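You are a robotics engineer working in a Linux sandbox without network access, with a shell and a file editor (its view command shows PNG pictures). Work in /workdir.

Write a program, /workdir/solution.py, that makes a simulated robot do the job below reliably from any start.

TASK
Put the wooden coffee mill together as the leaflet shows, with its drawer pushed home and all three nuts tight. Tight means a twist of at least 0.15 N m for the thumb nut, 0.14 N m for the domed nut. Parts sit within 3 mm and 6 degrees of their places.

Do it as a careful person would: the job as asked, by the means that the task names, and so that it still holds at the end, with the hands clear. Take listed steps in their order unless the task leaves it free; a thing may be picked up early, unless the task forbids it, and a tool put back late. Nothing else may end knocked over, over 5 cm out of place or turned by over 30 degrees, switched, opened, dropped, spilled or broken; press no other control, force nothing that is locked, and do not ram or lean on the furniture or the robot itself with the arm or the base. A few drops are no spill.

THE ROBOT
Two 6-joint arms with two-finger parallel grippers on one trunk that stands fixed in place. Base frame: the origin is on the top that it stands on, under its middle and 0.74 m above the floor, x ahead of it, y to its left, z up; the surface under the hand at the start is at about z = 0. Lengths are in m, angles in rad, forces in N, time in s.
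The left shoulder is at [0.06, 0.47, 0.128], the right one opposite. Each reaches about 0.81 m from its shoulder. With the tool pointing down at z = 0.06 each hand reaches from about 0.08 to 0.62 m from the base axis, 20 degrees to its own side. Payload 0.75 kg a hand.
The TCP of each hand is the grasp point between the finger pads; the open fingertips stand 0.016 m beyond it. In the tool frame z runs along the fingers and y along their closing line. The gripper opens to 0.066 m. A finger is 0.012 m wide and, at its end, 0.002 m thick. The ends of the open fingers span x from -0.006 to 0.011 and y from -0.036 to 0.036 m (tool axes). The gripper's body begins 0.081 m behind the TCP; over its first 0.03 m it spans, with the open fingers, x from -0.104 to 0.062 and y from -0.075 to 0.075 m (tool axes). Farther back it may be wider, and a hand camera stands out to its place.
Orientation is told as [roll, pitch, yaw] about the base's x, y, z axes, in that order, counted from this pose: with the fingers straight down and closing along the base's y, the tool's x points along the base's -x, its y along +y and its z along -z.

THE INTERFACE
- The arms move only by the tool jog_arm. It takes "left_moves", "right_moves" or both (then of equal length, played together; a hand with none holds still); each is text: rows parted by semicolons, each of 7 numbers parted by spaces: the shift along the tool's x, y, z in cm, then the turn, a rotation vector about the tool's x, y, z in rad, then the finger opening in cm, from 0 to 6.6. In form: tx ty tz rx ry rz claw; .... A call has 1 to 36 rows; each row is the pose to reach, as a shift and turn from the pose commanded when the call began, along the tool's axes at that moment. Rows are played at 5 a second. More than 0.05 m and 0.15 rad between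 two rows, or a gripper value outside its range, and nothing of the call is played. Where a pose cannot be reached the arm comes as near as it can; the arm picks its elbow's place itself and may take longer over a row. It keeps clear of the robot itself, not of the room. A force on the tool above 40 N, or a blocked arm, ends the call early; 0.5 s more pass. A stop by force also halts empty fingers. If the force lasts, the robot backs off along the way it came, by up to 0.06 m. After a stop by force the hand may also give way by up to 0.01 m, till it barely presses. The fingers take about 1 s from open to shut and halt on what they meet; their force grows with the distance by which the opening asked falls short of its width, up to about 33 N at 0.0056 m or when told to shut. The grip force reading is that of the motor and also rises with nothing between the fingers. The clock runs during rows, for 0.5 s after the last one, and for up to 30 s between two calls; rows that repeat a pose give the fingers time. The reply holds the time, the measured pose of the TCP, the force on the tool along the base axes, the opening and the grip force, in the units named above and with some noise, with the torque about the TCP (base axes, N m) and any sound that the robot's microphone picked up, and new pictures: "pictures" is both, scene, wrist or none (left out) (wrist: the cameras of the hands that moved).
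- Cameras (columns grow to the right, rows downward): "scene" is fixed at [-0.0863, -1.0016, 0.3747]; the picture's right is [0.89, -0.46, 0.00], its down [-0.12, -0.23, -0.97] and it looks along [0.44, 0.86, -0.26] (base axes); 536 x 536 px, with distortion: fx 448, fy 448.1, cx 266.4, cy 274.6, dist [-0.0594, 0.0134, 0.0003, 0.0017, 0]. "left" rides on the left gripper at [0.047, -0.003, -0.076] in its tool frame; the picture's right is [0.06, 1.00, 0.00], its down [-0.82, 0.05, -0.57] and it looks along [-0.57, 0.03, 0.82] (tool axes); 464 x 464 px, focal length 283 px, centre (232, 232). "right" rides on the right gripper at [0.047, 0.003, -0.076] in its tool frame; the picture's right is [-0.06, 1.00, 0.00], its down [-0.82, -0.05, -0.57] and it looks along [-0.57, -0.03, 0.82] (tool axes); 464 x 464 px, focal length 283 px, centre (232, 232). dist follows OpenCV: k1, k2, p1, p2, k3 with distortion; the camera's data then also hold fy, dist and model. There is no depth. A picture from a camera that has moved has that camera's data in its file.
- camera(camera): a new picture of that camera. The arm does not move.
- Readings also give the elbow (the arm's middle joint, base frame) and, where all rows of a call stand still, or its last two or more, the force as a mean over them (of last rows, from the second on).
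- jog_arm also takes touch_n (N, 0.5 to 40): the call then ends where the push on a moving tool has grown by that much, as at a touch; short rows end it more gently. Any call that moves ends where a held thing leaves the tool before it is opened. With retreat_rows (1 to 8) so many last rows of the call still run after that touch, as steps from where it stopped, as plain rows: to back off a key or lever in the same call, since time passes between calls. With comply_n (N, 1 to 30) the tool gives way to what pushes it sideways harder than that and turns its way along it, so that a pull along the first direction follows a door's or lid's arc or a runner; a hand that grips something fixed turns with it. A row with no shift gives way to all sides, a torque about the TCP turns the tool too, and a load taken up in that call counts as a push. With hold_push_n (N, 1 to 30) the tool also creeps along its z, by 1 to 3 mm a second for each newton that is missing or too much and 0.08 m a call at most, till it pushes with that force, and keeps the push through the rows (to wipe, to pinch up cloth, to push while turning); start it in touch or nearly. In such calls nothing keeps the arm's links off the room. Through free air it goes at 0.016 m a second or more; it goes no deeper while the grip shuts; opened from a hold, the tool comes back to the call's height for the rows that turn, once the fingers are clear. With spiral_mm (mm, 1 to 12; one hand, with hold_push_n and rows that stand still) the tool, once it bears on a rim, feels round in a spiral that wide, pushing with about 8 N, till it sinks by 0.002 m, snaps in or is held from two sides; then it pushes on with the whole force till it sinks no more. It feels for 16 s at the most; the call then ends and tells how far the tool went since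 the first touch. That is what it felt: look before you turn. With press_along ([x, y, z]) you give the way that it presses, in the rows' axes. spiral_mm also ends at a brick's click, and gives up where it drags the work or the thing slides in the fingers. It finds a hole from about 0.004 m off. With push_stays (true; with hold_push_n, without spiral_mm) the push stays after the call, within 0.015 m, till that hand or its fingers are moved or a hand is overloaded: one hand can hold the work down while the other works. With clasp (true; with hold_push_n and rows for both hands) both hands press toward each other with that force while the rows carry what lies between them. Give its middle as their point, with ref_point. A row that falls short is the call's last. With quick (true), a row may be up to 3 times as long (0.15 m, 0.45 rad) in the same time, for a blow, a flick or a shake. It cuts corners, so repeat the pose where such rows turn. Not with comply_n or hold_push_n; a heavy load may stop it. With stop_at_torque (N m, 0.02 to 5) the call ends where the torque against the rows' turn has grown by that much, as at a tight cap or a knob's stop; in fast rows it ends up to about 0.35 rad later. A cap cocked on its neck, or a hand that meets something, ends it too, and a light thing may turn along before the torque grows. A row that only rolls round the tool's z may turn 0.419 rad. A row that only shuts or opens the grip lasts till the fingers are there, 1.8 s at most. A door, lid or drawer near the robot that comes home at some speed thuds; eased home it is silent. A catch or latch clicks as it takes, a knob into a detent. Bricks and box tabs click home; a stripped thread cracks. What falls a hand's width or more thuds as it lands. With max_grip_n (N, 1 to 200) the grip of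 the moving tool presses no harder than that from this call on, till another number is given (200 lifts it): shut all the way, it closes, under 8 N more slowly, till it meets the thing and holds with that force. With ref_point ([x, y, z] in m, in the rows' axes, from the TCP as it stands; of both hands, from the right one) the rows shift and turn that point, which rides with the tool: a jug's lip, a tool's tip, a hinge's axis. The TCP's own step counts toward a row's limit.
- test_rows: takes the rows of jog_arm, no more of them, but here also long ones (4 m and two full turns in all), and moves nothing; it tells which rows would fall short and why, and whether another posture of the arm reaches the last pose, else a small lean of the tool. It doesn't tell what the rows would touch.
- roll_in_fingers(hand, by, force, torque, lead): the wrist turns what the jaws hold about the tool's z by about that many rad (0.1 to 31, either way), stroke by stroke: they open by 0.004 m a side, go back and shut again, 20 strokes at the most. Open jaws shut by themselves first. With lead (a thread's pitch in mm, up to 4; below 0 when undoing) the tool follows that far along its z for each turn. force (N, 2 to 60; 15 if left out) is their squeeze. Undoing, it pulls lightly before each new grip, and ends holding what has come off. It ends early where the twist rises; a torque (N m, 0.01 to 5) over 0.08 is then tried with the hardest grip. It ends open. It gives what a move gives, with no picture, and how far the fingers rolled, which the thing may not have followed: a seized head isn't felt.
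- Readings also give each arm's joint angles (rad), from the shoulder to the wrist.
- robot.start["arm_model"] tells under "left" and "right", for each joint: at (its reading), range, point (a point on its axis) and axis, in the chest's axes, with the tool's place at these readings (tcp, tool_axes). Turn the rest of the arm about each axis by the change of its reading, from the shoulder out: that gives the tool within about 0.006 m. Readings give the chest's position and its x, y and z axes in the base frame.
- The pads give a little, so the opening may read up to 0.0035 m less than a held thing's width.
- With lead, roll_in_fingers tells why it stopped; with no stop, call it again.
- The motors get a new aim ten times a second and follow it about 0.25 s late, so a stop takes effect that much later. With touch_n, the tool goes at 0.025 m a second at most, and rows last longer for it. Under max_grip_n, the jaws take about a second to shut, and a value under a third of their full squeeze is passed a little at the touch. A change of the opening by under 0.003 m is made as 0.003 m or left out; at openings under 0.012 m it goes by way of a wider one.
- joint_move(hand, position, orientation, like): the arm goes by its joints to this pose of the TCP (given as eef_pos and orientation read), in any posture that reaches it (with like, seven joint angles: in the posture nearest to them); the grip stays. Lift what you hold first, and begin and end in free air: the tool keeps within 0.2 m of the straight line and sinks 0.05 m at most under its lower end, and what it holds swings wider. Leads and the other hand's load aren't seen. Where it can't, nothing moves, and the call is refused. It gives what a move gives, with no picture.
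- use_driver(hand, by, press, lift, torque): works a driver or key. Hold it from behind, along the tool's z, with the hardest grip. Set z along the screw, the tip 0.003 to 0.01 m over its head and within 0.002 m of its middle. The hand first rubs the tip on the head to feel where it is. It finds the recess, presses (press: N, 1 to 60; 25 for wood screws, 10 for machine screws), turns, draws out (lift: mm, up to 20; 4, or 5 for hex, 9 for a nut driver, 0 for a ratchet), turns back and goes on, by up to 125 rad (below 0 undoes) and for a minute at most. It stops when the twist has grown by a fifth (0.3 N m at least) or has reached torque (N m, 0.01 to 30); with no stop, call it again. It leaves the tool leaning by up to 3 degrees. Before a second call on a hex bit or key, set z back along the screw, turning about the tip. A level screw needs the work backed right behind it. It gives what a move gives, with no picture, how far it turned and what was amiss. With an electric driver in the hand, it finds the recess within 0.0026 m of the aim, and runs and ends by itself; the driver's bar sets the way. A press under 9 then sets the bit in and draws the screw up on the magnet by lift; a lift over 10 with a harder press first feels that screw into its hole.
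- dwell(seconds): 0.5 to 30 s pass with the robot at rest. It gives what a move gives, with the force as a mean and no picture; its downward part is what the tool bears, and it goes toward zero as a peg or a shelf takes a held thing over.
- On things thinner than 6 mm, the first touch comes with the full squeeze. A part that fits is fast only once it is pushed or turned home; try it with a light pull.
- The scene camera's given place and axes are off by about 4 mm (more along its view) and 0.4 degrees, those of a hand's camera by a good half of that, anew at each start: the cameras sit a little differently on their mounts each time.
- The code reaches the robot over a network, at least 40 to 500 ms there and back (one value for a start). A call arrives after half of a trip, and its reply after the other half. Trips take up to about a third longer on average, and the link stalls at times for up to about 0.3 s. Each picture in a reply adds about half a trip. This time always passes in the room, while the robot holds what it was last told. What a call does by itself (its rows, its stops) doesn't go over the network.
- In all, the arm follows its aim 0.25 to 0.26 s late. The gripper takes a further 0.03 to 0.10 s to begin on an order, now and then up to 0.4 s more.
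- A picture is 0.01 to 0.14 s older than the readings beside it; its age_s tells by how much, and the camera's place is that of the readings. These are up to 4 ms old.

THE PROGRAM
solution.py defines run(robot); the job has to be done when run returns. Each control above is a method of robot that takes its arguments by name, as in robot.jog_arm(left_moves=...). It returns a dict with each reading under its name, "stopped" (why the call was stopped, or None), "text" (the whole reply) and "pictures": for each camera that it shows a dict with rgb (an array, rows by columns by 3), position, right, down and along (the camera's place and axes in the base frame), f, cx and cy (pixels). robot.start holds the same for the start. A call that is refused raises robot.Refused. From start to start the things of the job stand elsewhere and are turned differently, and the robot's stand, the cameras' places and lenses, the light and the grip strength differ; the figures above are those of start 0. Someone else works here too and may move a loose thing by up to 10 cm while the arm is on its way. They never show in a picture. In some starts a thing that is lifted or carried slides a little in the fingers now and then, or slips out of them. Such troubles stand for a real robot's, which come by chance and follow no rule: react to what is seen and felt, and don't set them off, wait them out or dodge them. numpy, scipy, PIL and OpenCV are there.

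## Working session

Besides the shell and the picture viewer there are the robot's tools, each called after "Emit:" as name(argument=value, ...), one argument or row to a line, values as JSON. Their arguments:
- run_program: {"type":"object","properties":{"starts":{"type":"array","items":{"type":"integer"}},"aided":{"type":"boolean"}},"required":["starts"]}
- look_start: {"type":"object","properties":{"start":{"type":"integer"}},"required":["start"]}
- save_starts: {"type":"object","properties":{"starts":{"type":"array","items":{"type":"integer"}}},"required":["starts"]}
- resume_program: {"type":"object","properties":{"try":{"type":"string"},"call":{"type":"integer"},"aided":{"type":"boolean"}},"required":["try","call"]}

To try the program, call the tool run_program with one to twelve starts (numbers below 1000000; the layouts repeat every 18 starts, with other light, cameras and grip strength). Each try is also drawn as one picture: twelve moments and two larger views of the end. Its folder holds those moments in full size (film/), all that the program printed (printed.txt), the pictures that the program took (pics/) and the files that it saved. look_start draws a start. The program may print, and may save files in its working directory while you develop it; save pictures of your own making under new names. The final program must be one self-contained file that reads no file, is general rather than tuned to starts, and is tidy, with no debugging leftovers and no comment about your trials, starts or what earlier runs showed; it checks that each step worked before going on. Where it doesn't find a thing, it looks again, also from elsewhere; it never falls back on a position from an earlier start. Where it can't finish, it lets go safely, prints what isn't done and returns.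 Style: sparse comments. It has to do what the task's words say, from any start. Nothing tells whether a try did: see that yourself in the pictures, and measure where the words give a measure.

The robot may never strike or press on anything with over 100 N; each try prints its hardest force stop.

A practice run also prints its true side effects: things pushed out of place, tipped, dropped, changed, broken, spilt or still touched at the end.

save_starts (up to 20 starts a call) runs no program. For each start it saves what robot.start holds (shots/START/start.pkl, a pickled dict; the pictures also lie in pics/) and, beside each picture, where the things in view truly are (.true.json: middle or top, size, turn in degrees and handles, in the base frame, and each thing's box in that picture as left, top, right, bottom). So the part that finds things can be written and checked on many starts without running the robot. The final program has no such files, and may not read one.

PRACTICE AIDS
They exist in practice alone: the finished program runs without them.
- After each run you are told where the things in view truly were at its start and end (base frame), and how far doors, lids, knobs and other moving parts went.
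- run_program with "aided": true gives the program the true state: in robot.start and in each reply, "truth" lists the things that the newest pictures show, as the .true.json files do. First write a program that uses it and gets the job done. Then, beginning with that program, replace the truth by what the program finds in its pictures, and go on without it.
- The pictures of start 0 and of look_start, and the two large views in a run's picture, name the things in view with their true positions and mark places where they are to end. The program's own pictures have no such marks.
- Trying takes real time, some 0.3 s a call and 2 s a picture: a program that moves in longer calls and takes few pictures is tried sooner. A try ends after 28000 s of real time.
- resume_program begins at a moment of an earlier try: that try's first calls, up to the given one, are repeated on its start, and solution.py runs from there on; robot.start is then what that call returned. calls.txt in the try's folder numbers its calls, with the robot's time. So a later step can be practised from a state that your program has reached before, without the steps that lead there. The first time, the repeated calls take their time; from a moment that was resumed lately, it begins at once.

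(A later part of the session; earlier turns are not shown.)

```bash
cd /workdir && cat dev/parts.py; cat dev/m13.py; cat b; cat f; cat q; cat o; cat s
```

```text
# Shapes are in mm, with the origin at the middle of the underside. The mill's drawer side is -y.
def prism(half_x, half_y, z0, z1, x=0.0, y=0.0, corner=0.0):
    return np.array([x, y, (z0 + z1) / 2, half_x, half_y, (z1 - z0) / 2, corner]) / 1000


def drum(r, z0, z1, x=0.0, y=0.0):
    return prism(r, r, z0, z1, x, y, r)


def distance(points, solid):
    d = np.abs(points - solid[:3]) - solid[3:6]
    flat = d[:, :2] + solid[6]
    flat = np.linalg.norm(np.maximum(flat, 0), axis=1) + np.minimum(flat.max(1), 0) - solid[6]
    d = np.c_[flat, d[:, 2]]
    return np.linalg.norm(np.maximum(d, 0), axis=1) + np.minimum(d.max(1), 0)


def cloud(solids, step=0.008):
    """Points on the skins of solids."""
    points = []
    for s in solids:
        grid = np.stack(np.meshgrid(*[np.linspace(-h, h, int(2 * h / step) + 2) for h in s[3:6]]), -1).reshape(-1, 3)
        grid = grid[(np.abs(grid) > s[3:6] - 1e-6).any(1)]
        if s[6]:
            grid[:, :2] *= np.minimum(1, s[6] / np.maximum(np.linalg.norm(grid[:, :2], axis=1, keepdims=True), 1e-9))
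        points.append(grid + s[:3])
    return np.vstack(points)


def pinch(x, y, z, yaw, lean=0.0):
    """Tool pose with the pads at x, y and the lowest corner of the fingertips at height z (mm)."""
    T = tool_pose((0, 0, 0), yaw, lean)
    pad, tips = apply(T, (2.5, 0, 11)), apply(T, [(9.7, 0, 15.7), (-1, 0, 15.7)])
    return shift(*np.array([x - pad[0], y - pad[1], z - tips[:, 2].min()]) / 1000) @ T


OPEN = 0.066
PADS = shift(0.0025, 0, 0.011)
BOARD = 0.010
YAWS = np.radians(np.arange(0, 360, 15))
LEANS = np.radians([0, 10, 20, 30])
ALL_ROUND = np.radians(np.arange(-180, 180, 10))
FROM_ABOVE = ALL_ROUND[np.abs(ALL_ROUND) < 0.9]
FROM_BELOW = ALL_ROUND[np.abs(ALL_ROUND) > 1.5]
ACROSS = [spin(yaw) for yaw in YAWS]
ENDWISE = [pose(rotation((side * np.pi / 2, 0, 0))) for side in (1, -1)]
CAMERA_TILT = 0.607
HAND = cloud([prism(32.5, 75, -100, -67, -2.5), prism(16, 14, -100, -66, 46), prism(35, 23, -150, -95, -70),
              drum(32, -230, -100)], 0.011)


def finger_points():
    rings = []
    for s in np.r_[0, 4, 8:64:7]:
        corners = oblong(-1 - 0.364 * s, 9.7 + 0.2 * s, 0.1 * s, 2 + 0.44 * s, 15.7 - s)
        rings += [np.linspace(a, b, int(norm(b - a) / 0.007) + 1, endpoint=False)
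                  for a, b in zip(corners, np.roll(corners, 1, 0))]
    return np.vstack(rings + [cloud([prism(28, 16, -67, -50, 4, 20)], 0.009)])


def hand_points(width, finger=finger_points()):
    finger = finger + (0, width / 2, 0)
    return np.vstack([HAND, finger, finger * (1, -1, 1)])


def finger_areas(width):
    """Convex sets of points, in the tool frame, that hold the fingers."""
    blade = [(9.7, -0.3, 15), (-0.9, -0.2, 15.2), (-25, 6.3, -51), (9.7, 2.5, 15), (23, 30, -48), (0, 30, -60)]
    root = [(31.7, 4.5, -50), (32.5, 25, -50), (32, 60, -52), (20, 6, -66), (20, 60, -66)]
    return [(np.array(p) + (0, width * 500, 0)) * (1, side, 1) / 1000 for p in (blade, root) for side in (1, -1)]


def finger_edges(width):
    lines = [[(9.69, -0.06, 15.67), (-1.04, -0.13, 15.54), (-23.1, 6.09, -45)], [(8.45, 1.23, 17), (16.89, 19.8, -25)],
             [(-14.34, 6.52, -48), (2.51, 1.79, -1.81), (5.39, 3.31, -17)]]
    return total(wire((np.array(line) + (0, width * 500, 0)) * (1, side, 1) / 1000, False)
                 for line in lines for side in (1, -1))


def straddles(centre, width, frames, leans=ALL_ROUND):
    """(Tool pose, width) pairs for pads that close on centre (mm) along the y axes of the frames."""
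    return [(shift(*np.divide(centre, 1000)) @ frame @ tool_pose((0, 0, 0), 0, lean) @ inv(PADS), width / 1000)
            for frame in frames for lean in leans]


def total(shapes):
    shapes = list(shapes)
    return sum(shapes[1:], shapes[0])


def square(half, z):
    return oblong(-half, half, -half, half, z)


class Part:
    """A piece of the mill. T is its pose, once seen, and seat its place in the frame of the box.

    mark is the detail that tells it from its look-alikes, period the turn that leaves it looking the same
    (0 if round), entries the heights over the seat where it first meets the mill, droop how far it hangs
    there until it is clamped, and dip how far it may swing down in the fingers. falls are the turns
    (degrees about x and y) at which it can lie, holds the ways to take it for turning it over, and goal
    the tilt at which it is best left then. A reversible part looks the same upside down.
    """
    name, shape, mark, solids = '', None, None, []
    hand, width, gap, rest, period = 'right', 0.0, 0.016, BOARD, 0.0
    seat, entries, thread, pitch, keyed = np.eye(4), (), 0.0, 0.001, False
    falls, holds, goal, reversible, droop, dip = (), [], 0.0, False, 0.0, 0.0

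    def __init__(self):
        self.T, self.origin = None, None
        self.mounted = self.tight = self.astray = False
        self.to_turn, self.misses = 0.0, []
        self.points = cloud(self.solids)
        self.middle = (self.shape.points.min(0) + self.shape.points.max(0)) / 2
        self.radius = np.linalg.norm(self.shape.points - self.middle, axis=1).max()

    def postures(self):
        """The ways it can rest on a flat top, with its middle over the origin."""
        turned = [pose(rotation(np.radians([x, y, 0]))) for x, y in ((0, 0), *self.falls)]
        return [shift(*-apply(T, self.middle)[:2], -apply(T, self.shape.points)[:, 2].min()) @ T for T in turned]

    def reverse(self):
        self.T = self.T @ shift(*self.middle) @ pose(rotation((np.pi, 0, 0))) @ shift(*-self.middle)

    def turns(self, step):
        return np.arange(0, (self.period or step) - 1e-6, step)

    def seats(self):
        return [self.seat @ spin(a) for a in (np.arange(0, 6.28, self.period) if self.period else YAWS)]

    def seated(self, off):
        """Whether it is in its place, given its pose in the frame of its seat."""
        return (norm(off[:2, 3]) < 0.003 and abs(off[2, 3]) < 0.003 + 0.035 * self.droop
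                and tilt_of(off) < 0.12 + self.droop)

    def engaged(self, off):
        """Whether it is so far on that the step goes on without taking it up again."""
        if self.thread:
            return norm(off[:2, 3]) < 0.003 and abs(off[2, 3]) < self.thread + 0.003 and tilt_of(off) < 0.2
        return self.seated(off)

    def overlaps(self, T, other, U):
        points = apply(inv(U) @ T, self.points)
        return min(distance(points, solid).min() for solid in other.solids) < -0.002


class Box(Part):
    name, width, rest, period = 'box', 0.042, 0.0, 2 * np.pi
    shape = (slab(-66, 66, -67, 67, 0, 10, 2.7) + block(-54.8, 54.8, -54.8, 54.8, 10, 85)
             + block(-62.9, 62.9, -62.9, 62.9, 85, 95) + wire(circle(20.7, 95))
             + total(lathe([(6.9, 95), (6.9, 134), (2.9, 134), (2.9, 152), (2, 153)], x, n=24) for x in (-50, 50))
             + wire(np.array([(-37.1, -55, 10), (-37.1, -55, 48.2), (37.1, -55, 48.2), (37.1, -55, 10)]) / 1000, False))
    solids = [prism(66, 67, 0, 10), prism(55, 55, 10, 85), prism(63, 63, 85, 95),
              drum(7, 95, 134, -50), drum(7, 95, 134, 50), drum(3, 134, 153, -50), drum(3, 134, 153, 50)]

    def grasps(self):
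        return [(pinch(0, y, 86.5, yaw), 0) for y in (-41.5, 41.5) for yaw in (0, np.pi)]


class LeftBoard(Part):
    shape = slab(-130, 130, -130, 130, 0, 10, 1, 12)
    solids = [prism(130, 130, 0, 10), drum(10, 10, 24, 20, 60)]


class RightBoard(Part):
    shape = slab(-120, 120, -130, 130, 0, 10, 1, 12)
    solids = [prism(120, 130, 0, 10), prism(4, 15, 10, 22, -25, 90), prism(4, 15, 10, 22, 25, 90),
              prism(6, 20, 10, 20, -50, 12), prism(6, 20, 10, 20, 35, 12)]


class Drawer(Part):
    name, hand, width, period = 'drawer', 'left', 0.004, 2 * np.pi
    knob = lathe([(5, 0), (5, 7), (9, 10), (9, 18), (8.5, 19), (7.5, 19.5)], n=20)
    mark = slab(-43, 43, -43, -35, 0, 43.5, 2.3) + knob.at(pose(rotation((np.pi / 2, 0, 0)), (0, -0.043, 0.0222)))
    wall = ((0, 0), (0, 34.4), (0.28, 35.45), (1.05, 36.22), (2.1, 36.5), (3.15, 36.22), (3.92, 35.45), (4.2, 34.4),
            (4.2, 4))
    shape = mark + loft([oblong(inset - 36, 36 - inset, inset - 35, 63 - inset, z) for inset, z in wall])
    solids = [prism(36, 50, 0, 36, y=13), prism(43, 4, 0, 44, y=-39), prism(9, 10, 13, 31, y=-53)]
    seat, side, pushed, dip = shift(0, -0.020, 0.010), 0.034, False, 0.025
    falls = (0, 90), (0, -90)
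    holds = straddles((30, 0, 18), 36.5, ENDWISE) + straddles((-30, 0, 18), 36.5, ENDWISE)

    def grasps(self):
        return [(pinch(34 * side, -19, 20, np.pi / 2, 0.21), 0) for side in (1, -1)]

    def engaged(self, off):
        x, y, z = apply(off, (0, 0.063, 0))
        return abs(x) < 0.004 and y > -0.032 and abs(z) < 0.006 and abs(yaw_of(off)) < 0.15


class Ring(Part):
    name, hand, width, gap = 'burr ring', 'left', 0.040, 0.009
    shape = lathe([(20, 0), (20, 20), (27.1, 20), (27.1, 24), (20, 24), (20, 34), (16.5, 34), (15, 0)], closed=True)
    solids = [drum(20, 0, 34), drum(27, 20, 24)]
    seat, entries = shift(z=0.075), (0.020,)
    falls = (0, 70.5), (0, 125), (0, 180)
    holds = (straddles((0, 0, 9), 40, ACROSS, FROM_BELOW) + straddles((0, 0, 32.5), 40, ACROSS, FROM_ABOVE)
             + straddles((0, 0, 17), 34, ENDWISE))

    def grasps(self):
        return [(pinch(0, 0, 25.5, yaw, lean), lean) for yaw in YAWS for lean in LEANS]


class Shaft(Part):
    name, hand, width, rest, period = 'burr shaft', 'left', 0.0112, 0.012, np.pi / 2
    mark = block(-3.2, 3.2, -3.2, 3.2, 95.4, 114.2)
    shape = (lathe([(4, 0), (4, 13), (13.2, 13), (13.9, 26), (5.75, 48.7), (5.75, 95.4)], n=24) + mark
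             + lathe([(2.55, 114.2), (2.55, 125.5), (1.9, 126.2)], n=16))
    solids = [drum(4, 0, 13), drum(14, 13, 40), drum(5.6, 40, 126)]
    seat, entries = shift(z=0.054), (0.055, 0.043)
    falls, holds, goal = ((0, 96.5),), straddles((0, 0, 56), 11.2, ACROSS) + straddles((0, 0, 20), 27, ACROSS), 1.68

    def grasps(self):
        leans = LEANS if tilt_of(self.T) < 0.5 else np.radians(np.arange(-70, 56, 5))
        return [(pinch(0, 0, 68, yaw, lean), abs(lean - 0.2)) for yaw in YAWS for lean in leans]


class Hopper(Part):
    name, hand, width = 'hopper', 'left', 0.002
    wall = [(26.8, 0), (26.8, 11), (37.1, 23.6), (38.6, 32.8), (36.9, 32.8), (35, 24), (21, 8.5), (21, 0)]
    shape = lathe(wall, closed=True) + wire(circle(35, 24)) + wire(circle(37.2, 23.6))
    solids = [drum(27, 0, 15), drum(38.6, 15, 29)]
    seat, entries = shift(z=0.099), (0.081, 0.010)
    falls, holds = ((0, 66.4), (0, 180)), straddles((0, 0, 4), 53.6, ACROSS, FROM_BELOW)

    def grasps(self):
        rims = [pose(rotation((-0.19 * side, 0, 0)), (0, 0.0362 * side, 0.025)) for side in (1, -1)]
        return [(spin(yaw) @ rim @ pinch(0, 0, 0, 0, lean), lean) for yaw in YAWS for lean in LEANS for rim in rims]


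class Bridge(Part):
    name, width, rest, period = 'bridge', 0.022, 0.022, np.pi
    shape = (block(-61.3, 61.3, -11, 11, 0, 7) + wire(circle(6.3, 7))
             + total(wire(circle(3.65, 7, x, n=18)) for x in (-50, 50)))
    solids = [prism(61, 11, 0, 7)]
    seat, entries = shift(z=0.134), (0.046,)
    falls, reversible = ((90, 0),), True
    holds = [hold for x in (-40, 0, 40)
             for hold in straddles((x, 0, 4), 22, ACROSS[::12]) + straddles((x, 0, 3.5), 7, ENDWISE)]

    def grasps(self):
        return [(pinch(0, 0, z, yaw, lean), lean + (z > 0))
                for z in (-1.5, 1.5) for yaw in (0, np.pi) for lean in LEANS[:2]]


class ThumbNut(Part):
    name, width = 'thumb nut', 0.022
    mark = wire(circle(3.25, 12, n=18))
    shape = lathe([(10.3, 0), (11, 0.8), (11, 11), (10, 12)]) + mark
    solids = [drum(11, 0, 12)]
    entries, thread, shoulder, torque, reversible = (0.012,), 0.006, 0.012, 0.15, True
    falls, holds = ((0, 90),), straddles((0, 0, 6), 22, ACROSS) + straddles((0, 0, 6), 12, ENDWISE)

    def __init__(self, x):
        super().__init__()
        self.seat = shift(x, 0, 0.141)

    def grasps(self):
        return [(tool_pose((0, 0, 0.0187), yaw), 0) for yaw in YAWS]


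class Collar(Part):
    name, width, period = 'collar', 0.035, np.pi / 2
    angles = np.radians(20.5 + np.add.outer(np.arange(12) * 30, (-9.5, -5.5, 5.5, 9.5))).ravel()
    radii = np.tile((16.65, 18.4, 18.4, 16.65), 12)
    teeth = radii[:, None] * np.c_[np.cos(angles), np.sin(angles), np.zeros(48)] / 1000
    mark = wire(square(3.85, 9))
    shape = loft([teeth, teeth + (0, 0, 0.009)]) + mark
    solids = [drum(18, 0, 9)]
    seat, entries, keyed, reversible = shift(z=0.1494), (0.0306,), True, True
    falls, holds = ((0, 90),), straddles((0, 0, 4.5), 35, ACROSS) + straddles((0, 0, 4.5), 9, ENDWISE)

    def grasps(self):
        return [(pinch(0, 0, 2.5, yaw), 0) for yaw in YAWS]


class Crank(Part):
    name, width, rest, period = 'crank', 0.022, 0.020, 2 * np.pi
    mark = lathe([(6, 5), (6, 10.8), (13, 20.4), (13, 34.6), (10.3, 39.8)], 85, n=24)
    shape = lathe([(11, 0), (11, 11)]) + wire(square(3.8, 11)) + block(9.5, 92, -6, 6, 0, 5) + mark
    solids = [drum(11, 0, 11), prism(42, 6, 0, 5, 50), drum(13, 5, 40, 85)]
    seat, entries, keyed = shift(z=0.1584), (0.0216,), True
    falls, droop = ((90, 0), (-90, 0)), 0.2
    holds = straddles((85, 0, 27), 26, ACROSS) + straddles((0, 0, 5.5), 11, ENDWISE)

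    def grasps(self):
        return [(pinch(0, 0, 2.5, yaw, lean), lean) for yaw in (0, np.pi) for lean in LEANS[:2]]


class DomedNut(Part):
    name, width = 'domed nut', 0.022
    mark = lathe([(9.2, 11), (8.6, 13.6), (6.9, 16.3), (4, 18.3), (1, 19)])
    shape = lathe([(11, 0), (11, 10), (10, 11)]) + mark
    solids = [drum(11, 0, 19)]
    seat, entries, thread, pitch = shift(z=0.1694), (0.0106,), 0.0045, 0.00075
    shoulder, torque = 0.011, 0.14
    falls, holds = ((0, 90), (0, 123)), straddles((0, 0, 5.5), 22, ACROSS) + straddles((0, 0, 9.5), 19, ENDWISE)
    grasps = ThumbNut.grasps


def main(job,robot):
    job.prepare(); snapshot(job,'cal')
#!/bin/bash
# b MAIN [RUN STATE]
cd /workdir; for f in geo vis parts kin arm cell job dbg $1; do cat dev/$f.py; done > solution.py
if [ -n "$2" ]; then python3 - "$2" "$3" <<'P'
import pickle,glob,sys,base64,zlib
f=sorted(glob.glob(f'/workdir/runs/{sys.argv[1]}*/log.pkl'))[-1]; s=pickle.load(open(f,'rb'))['states'][sys.argv[2]]
open('/workdir/solution.py','a').write('RESUME=%r\n'%base64.b64encode(zlib.compress(s)).decode()); print(f,'call',pickle.loads(s)['call'])
P
fi
python3 dev/check.py
#!/usr/bin/env python3
# builds the final file
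import re,subprocess
src=''.join(open(f'/workdir/dev/{f}.py').read() for f in 'geo vis parts kin arm cell job fin'.split())
src=re.sub(r'(?m)^ *(note|tell)\(.*\n','',src)
src=re.sub(r'\n{4,}','\n\n\n',src).rstrip()+'\n'
open('/workdir/solution.py','w').write(src); subprocess.run(['python3','/workdir/dev/check.py'])
#!/usr/bin/env python3
# q RUN: short digest
import glob,sys,re
for f in sorted(glob.glob(f'/workdir/runs/{sys.argv[1]}*/out.txt')):
    print('##',f.split('/')[-2]); row=[]
    L=[re.sub(r' +',' ',re.sub(r' *<\d+ v\d+>','',l.strip())) for l in open(f)]
    def out(s):
        global row
        if row: print('  ',' '.join(row)); row=[]
        if s: print(s[:210])
    for l in L:
        m=re.match(r'\[(\d+)\] (\S+) ?(.*)',l); w=m.group(3).split() if m else []; k=m.group(2) if m else ''
        if l.startswith('TRUTH'):
            if prev=='inspect' or prev=='Trouble': out('   '+re.sub(r'TRUTH |mill box.*?(; |$)','',l))
        elif k=='plan': row.append('|%s %s'%(m.group(1),w[0][:6] if w[0]!='burr' else w[1]))
        elif k=='sunk': row.append('s'+w[1])
        elif k=='wiggle': row.append('w'+w[-1])
        elif k=='closed': F=w[-1]
        elif k=='run': row.append('rd'+w[-1])
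        elif k=='stroke': row.append('%s%s'%(w[0][1:],'!' if w[1]=='True' else ''))
        elif k=='bear': row.append('B')
        elif k=='in': row.append('in')
        elif k=='drawer' and w[0]=='out': row.append('out'+w[1])
        elif k=='crank': row.append('crank'+w[1])
        elif k=='load':
            a,b=map(float,w[0].split('/'))
            if b>a+0.05: row.append('slid')
            if max(a,b)<0.55: row.append('load%.2f'%max(a,b))
        elif k=='seated': 
            sc=float(next(x for x in w if re.match(r'0\.\d\d',x)))
            if sc<0.55: row.append('seated%.2f'%sc)
        elif k=='box':
            if w[0]=='off': row.append('off'+''.join(w[1:]).replace('.',' ')[:0])
            elif float(w[0])<0.55: row.append('box'+w[0])
        elif k=='refind':
            sc=float(next(x for x in w if re.match(r'-?0\.\d\d',x)))
            if sc<0.55: row.append('refind%.2f'%sc)
        elif k in('inspect','scan','turn'): out(l)
        elif k=='settled':
            if float(w[0])>=2: row.append('settle'+w[0])
        elif k in('survey','cal','fingers','key','drawer','find') or 'torque grew' in l or l.startswith(('== STATE','File','^','~','raise','try:','job.','self.','return','arm.')): pass
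        else: out(l)
        prev=k or l.split(' ')[0]
    out('')
    T=[l for l in L if l.startswith('TRUTH')]
    print('   grip',F,'END',re.sub(r'grounds |burr |brass |shaft b|notched |mill |TRUTH ','',T[-1]) if T else '')
#!/bin/bash
for f in /workdir/runs/$1*/out.txt; do echo "## $f"; sed 's/ *<[0-9]* v[0-9]*>//; s/  */ /g' $f | grep -v '^\[[0-9]*\] \(box 0\.[6-9]\|refind.* 0\.[5-9][0-9] \|fingers\)\|== STATE\|^ File\|^ [~^ ]*$' ; done
#!/usr/bin/env python3
# s RUN [scale] items: N = shown overlay (cropped), fN = shown overlay (full), vN = plain view
exec(open('/workdir/dev/tools2.py').read())
d=load(sys.argv[1]); ims=[]; scale=1; cols=4; gain=1
labels=[]
for a in sys.argv[2:]:
    if a[0]=='x': scale=int(a[1:]); continue
    if a[0]=='c': cols=int(a[1:]); continue
    if a[0]=='g': gain=float(a[1:]); continue
    labels.append(a)
    if a[0]=='v':
        a=a[1:].split(':'); im=np.clip(d['views'][int(a[0])]['rgb'][::-1,::-1]*float(gain),0,255).astype(np.uint8)
        if len(a)>1: x0,y0,x1,y1=map(int,a[1].split(',')); im=im[y0:y1,x0:x1]
        ims.append(cv2.resize(im,None,fx=scale,fy=scale,interpolation=cv2.INTER_CUBIC)); continue
    i,items,T,tag=d['shown'][int(a.lstrip('f'))]; v=mk(d,i); v.T=T
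    ims.append(draw(v,[(globals()[n].shape,X) for n,X in items],scale,None if a[0]=='f' else 'auto',gain=gain,pad=15))
sheet(ims,cols=cols,labels=labels)
```

```bash
cd /workdir && sed -n 290,450p dev/job.py; cat dev/fin.py; cat dev/dbg.py
```

```text
            cost, yaw, way = min(options, default=(np.inf, 0, 0))
            if cost > self.beyond(arm, B):
                return
            note('nudge', np.degrees(yaw), way, self.beyond(arm, B), cost)
            self.park(arm)
            other.opening = OPEN
            B = self.sight_box(self.look_from(other, shift(z=0.04) @ fingers(B, yaw, -0.012)))
            other.move(fingers(B, yaw, -0.012), 0.006)
            other.move(fingers(B, yaw, way), 0.003)
            self.move_box(pushed(B, yaw, way))
            other.move(fingers(B, yaw, way - 0.012), 0.006)
            other.move(shift(z=0.04) @ other.T, 0.008)
            self.sight_box(other.look())
            tell('')
            self.park(other)

    def make_room(self, suits):
        """Slide the box until suits(pose, margin) holds for it."""
        goals = (B for B in self.box_poses() if suits(B, 0.014))
        while not suits(self.box.T, 0.007):
            goal = next(goals, None)
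            if goal is None:
                raise Trouble('there is no room in front of the box for the drawer')
            self.slide_box(goal)
        self.park(self.right)

    def pusher(self, B, x, out, gap):
        """The tool pose with the shut fingers gap short of the drawer's front; it leans back to pass under the top."""
        lean = np.interp(out, (0, 0.045), (0.4, 0.2))
        return B @ shift(y=-out - gap) @ Drawer.seat @ pinch(np.copysign(25, x), 12 * lean - 53, 25, np.pi / 2, lean)

    def push_room(self, B, x, lift):
        """Room round the hand as it pushes the drawer, at side x, into a box at B."""
        return min(self.spare(self.left, self.pusher(B, x, out, 0.008), 0.02, lift, [self.drawer, self.box])
                   for out in (0.045, 0))

    def drawer_grasp(self, B, margin):
        """A grasp that takes the drawer into a box at B, or None."""
        arm, skip = self.left, [self.drawer, self.box]
        if self.room(apply(B @ MOUTH, self.drawer.points), skip) < margin:
            return None
        for G, _ in self.drawer.grasps():
            room = min(self.spare(arm, B @ MOUTH @ G, 0.02, 0.05, skip), self.push_room(B, G[0, 3], 0.05))
            if room > margin + 0.006 and self.leeway(arm, self.drawer, G, 0.02) > 0.002:
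                return G
        return None

    def fit_drawer(self):
        arm, drawer = self.left, self.drawer
        self.make_room(lambda B, margin: self.workable(B) and self.drawer_grasp(B, margin) is not None)
        G = self.drawer_grasp(self.box.T, 0.007)
        note('drawer grasp', G[:3, 3], np.degrees(tilt_of(G @ pose(DOWN))))
        arm.opening = OPEN
        B = self.sight_box(self.look_from(arm, shift(z=0.02) @ self.box.T @ MOUTH @ G))
        watched = self.sight_box(self.right.look())
        drawer.side, drawer.pushed = G[0, 3], False
        self.pick(arm, drawer, G, drawer.width)
        self.travel(arm, B @ shift(z=0.04) @ MOUTH @ inv(arm.load[1]))
        try:
            self.enter_drawer(arm, B, watched)
        except Trouble:
            if arm.load:
                arm.move(self.box.T @ shift(y=-0.005, z=0.002) @ MOUTH @ inv(arm.load[1]), 0.005)
            raise
        drawer.mounted = True
        self.release(arm)

    def enter_drawer(self, arm, B, watched):
        """Slide the drawer in the hand into the box at B, while the other camera watches whether that gives way."""
        def at(x, y, z=0.0):
            return B @ shift(x, y - 0.063, 0.010 + z) @ inv(arm.load[1])

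        for x in (0, 0.001, -0.001, 0.002, -0.002):
            arm.move(at(x, -0.068, 0.012), 0.006)
            before, watched = watched, self.sight_box(self.right.look())
            B = watched @ inv(before) @ B if norm(difference(watched, before)[:2]) > 0.002 else B
            self.sight_load(arm, arm.look())
            arm.settle(at(x, -0.060, 0.003), 0.0005, 0.0012, back=B[:3, :3] @ (0, -0.004, 0.006))
            arm.go_on(at(x, -0.057, -0.001))
            tell('drawer', 'mill box')
            arm.go_on(at(x, -0.043, -0.001))
            pushed = difference(self.sight_box(self.right.look()), watched)
            note('in', (B[:3, :3].T @ difference(arm.T, at(x, -0.043))[:3] * 1000).round(1), (pushed * 1000).round(1))
            if norm((difference(arm.T, at(x, -0.043)) - pushed)[:2]) < 0.005:
                return arm.go_on(at(x, -0.017 - inv(arm.load[1])[1, 3]), 0.003)
            arm.move(at(x, -0.066), 0.003)
        raise Trouble('the drawer does not go in')

    def sight_drawer(self, view):
        """How far the drawer stands out of the box."""
        B = self.sight_box(view)
        found = best(fit([view], Drawer.mark, B @ shift(y=-out) @ Drawer.seat,
                         freedom(B, (0.7, 3, 0.5 + 40 * out), (0.3 + 50 * out, 0.3, 0.7)),
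                         [(Box.shape, B)], (6, 4, 2.5)) for out in np.arange(0, 0.08, 0.005))
        out = -(inv(B @ Drawer.seat) @ found.T)[1, 3]
        note('drawer out %.1f' % (out * 1000), '%.2f' % found.score, found.count, show=(view, [(Drawer.shape, found.T), (Box.shape, B)]))
        if found.score < FOUND:
            self.drawer.mounted = False
            raise Trouble('the drawer is not in the box')
        self.drawer.T = self.box.T @ shift(y=-out) @ Drawer.seat
        return out

    def push_drawer(self):
        def above(B):
            out = -(inv(self.box.T @ drawer.seat) @ drawer.T)[1, 3]
            return shift(z=0.04) @ self.pusher(B, drawer.side, out, 0.008 + max(0, 0.03 - out))

        def suits(B, margin):
            return arm.reach(above(B)) is not None and self.push_room(B, drawer.side, 0.04) > margin

        arm, drawer = self.left, self.drawer
        for _ in range(7):
            self.make_room(suits)
            arm.opening = OPEN
            out = self.sight_drawer(self.look_from(arm, above(self.box.T)))
            tell('drawer', 'mill box')
            if out < 0.0012:
                return
            # A drawer that has skewed takes the box along; a push at its other side frees it.
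            if drawer.pushed and out > 0.004:
                drawer.side, drawer.pushed = -drawer.side, False
                continue
            arm.grip(0)
            arm.move(self.pusher(self.box.T, drawer.side, out, 0.008), 0.006)
            arm.move(self.pusher(self.box.T, drawer.side, 0, -0.004), 0.002)
            drawer.T, drawer.pushed = self.box.T @ drawer.seat, True
            arm.move(shift(z=0.01) @ self.pusher(self.box.T, drawer.side, 0, 0.015), 0.006)
        raise Trouble('the drawer does not go home')

    def overlook(self, arm, T):
        """A clear pose over T, drawn back until the camera has the near edge of the box's top in view."""
        for rise in np.arange(0, 0.1, 0.01):
            camera = shift(z=rise) @ T @ arm.mount
            ray = camera[:3, :3] @ (0, -0.8, 1)
            near = camera[:3, 3] + ray * (0.095 - camera[2, 3]) / ray[2]
            ahead = spin(heading(T))[:3, 0]
            back = shift(*-ahead * max(0, (near - self.box.T[:3, 3]) @ ahead + 0.095)) @ shift(z=rise) @ T
            if self.clear(arm, arm.reach(back)):
                return back
        return T

    def sink(self, arm, goal, height, lowest):
        """Lower the tool from height over goal until it is held up; tells how high it then is."""
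        while True:
            before = arm.T[2, 3]
            height -= 0.005
            arm.go_on(shift(z=height) @ goal)
            reached = arm.T[2, 3] - goal[2, 3]
            halted = reached - height > 0.008 and before - arm.T[2, 3] < 0.001
            if reached < lowest or halted or reached - height > 0.014:
                note('sunk to %.1f' % (reached * 1000), (difference(arm.T, goal) * 1000).round(1)[[0, 1, 3, 4, 5]])
                return reached

    def place(self, arm, part, seat):
        """Lower the part in the hand on to its seat, or on to its thread."""
        def goal(height=0.0):
            return shift(z=height) @ B @ seat @ inv(arm.load[1])

        B, top, height = self.box.T, part.entries[0] + 0.02, part.entries[-1] + 0.004
        for attempt in range(6):
            view = self.look_from(arm, self.overlook(arm, goal(top)))


def run(robot):
    job, done = Job(robot), 0
    try:
        job.prepare()
        for part in job.steps:
            job.complete(part)
            done += 1
    except (Trouble, robot.Refused) as trouble:
        print('Giving up: %s.' % trouble)
    for arm in job.arms.values():
        try:
            job.let_go(arm)
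            job.park(arm)
        except (Trouble, robot.Refused) as trouble:
            print('The %s hand is not clear: %s.' % (arm.name, trouble))
    if done < len(job.steps):
        print('Not done: %s.' % ', '.join(part.name for part in job.steps[done:]))
    else:
        print('The mill is together.')
import pickle, time, base64, zlib, traceback
from PIL import Image
np.set_printoptions(precision=4,suppress=True,linewidth=200)
import builtins
def print(*a,**k):
    with open('out.txt','a') as f: builtins.print(*a,**k,file=f)
LOG=[]; VIEWS=[]; TAG=['']; SHOWN=[]; SPY=[]
def note(*a,show=None):
    if show:
        v,items=show; SHOWN.append((v.i,[(next((c.__name__ for c in Part.__subclasses__() if c.shape is s),None),T) for s,T in items],v.T,a[0]))
        a=a+('<%d v%d>'%(len(SHOWN)-1,v.i),)
    print('[%d]'%SPY[0].n,*a)
class Spy:
    def __init__(s, robot, n=0): s._r=robot; s.start=robot.start; s.Refused=robot.Refused; s.n=n; s.last=robot.start; SPY.append(s)
    def __getattr__(s,k):
        f=getattr(s._r,k)
        def g(**kw):
            a=f(**kw); s.n+=1
            if 'truth' in a: s.last=a
            extra=[l for l in a['text'].split('\n') if not l.startswith(('left_','right_','time_s','chest','truth'))and 'allow a turn' not in l and 'stops so far' not in l]
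            if (extra and k!='camera') or a['stopped']: print('  [%d] %s NOTE'%(s.n,k), '|'.join(extra or [a['stopped']]).replace('; the commanded pose is now the measured one',''))
            LOG.append((k,kw,{x:y for x,y in a.items() if x!='pictures'}))
            return a
        return g
def truth(reply):
    T={}
    for t in reply.get('truth') or []: T[t['name'] if t['name'] not in T else t['name']+'2']=t
    return T
def tpose(t): return spin(np.radians(t['yaw']), (t['centre'][0],t['centre'][1],t['foot_top_z'][0]))
NAMES={'drawer':'grounds drawer','burr ring':'burr ring','burr shaft':'burr shaft','hopper':'brass hopper','bridge':'shaft bridge','thumb nut':'thumb nut','collar':'notched collar','crank':'mill crank','domed nut':'domed nut','box':'mill box'}
def tell(*names):
    T=truth(SPY[0].last); b=T.get('mill box'); out=[]
    for n,t in T.items():
        if any(x in n for x in names):
            if n=='mill box' or not b: out.append('%s %s %d/%d'%(n,t['centre'][:2],t['yaw'],t['tilt']))
            else: out.append('%s %s %d/%d'%(n,(apply(inv(tpose(b)),t['centre'])*1000).round().astype(int),t['yaw']-b['yaw'],t['tilt']))
    if out: print('   TRUTH','; '.join(out))
_look=Arm.look
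def look(self,*a,**k):
    v=_look(self,*a,**k); v.i=len(VIEWS)
    VIEWS.append(dict(n=self.name,tag=TAG[0],call=self.robot.n,rgb=v.rgb,f=v.f,q=v.q,width=v.width,T=v.T,tool=v.tool,mount=self.mount,truth=self.robot.last.get('truth'),load=self.load and (type(self.load[0]).__name__,self.load[1])))
    return v
Arm.look=look
STATES={}
def plain(o): return {k:v for k,v in vars(o).items() if isinstance(v,(np.ndarray,float,int,bool,str,type(None),np.floating)) and k!='points'}
def snapshot(job,name):
    parts=[job.box]+job.steps+list(job.boards.values())
    s=dict(call=SPY[0].n,job=plain(job),unseen=dict(job.unseen),parts=[plain(p) for p in parts],cov=job.calibration.covariance,
           start={k:SPY[0].start[k] for k in ('arm_model','chest position')},
           arms={n:(plain(a),a.chain.errors,a.load and (parts.index(a.load[0]),a.load[1])) for n,a in job.arms.items()})
    STATES[name]=pickle.dumps(s); print('== STATE',name,'call',SPY[0].n,'t',SPY[0].last.get('time_s'))
def begin(robot):
    if 'RESUME' not in globals(): return Job(Spy(robot))
    s=pickle.loads(zlib.decompress(base64.b64decode(RESUME))); spy=Spy(robot,s['call'])
    spy.start=dict(robot.start,**s['start']); cam=dict(right=(1,0,0),down=(0,1,0),along=(0,0,1),position=(0,0,0)); spy.start['pictures']=dict(left=cam,right=cam)
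    job=Job(spy); parts=[job.box]+job.steps+list(job.boards.values()); vars(job).update(s['job']); job.unseen=s['unseen']; job.calibration.covariance=s['cov']
    for p,d in zip(parts,s['parts']): vars(p).update(d)
    for n,(d,e,l) in s['arms'].items():
        a=job.arms[n]; vars(a).update(d); a.chain.errors=e; a.load=l and (parts[l[0]],l[1])
    r=spy.dwell(seconds=0.5)
    for a in job.arms.values():
        q=a.q; a.note(r); a.aim=a.aim+a.q-q; a.goal=a.q
        if np.abs(a.q-q).max()>0.01: print('resumed off',a.name,a.q-q); assert np.abs(a.q-q).max()<0.04
    return job
def dump(**more): pickle.dump(dict(start=SPY[0].start,log=LOG,views=VIEWS,shown=SHOWN,states=STATES,**more), open('log.pkl','wb'))
def run(robot):
    job=begin(robot)
    try: main(job,SPY[0])
    except Exception: print(traceback.format_exc())
    finally: dump(box=job.box.T)
```

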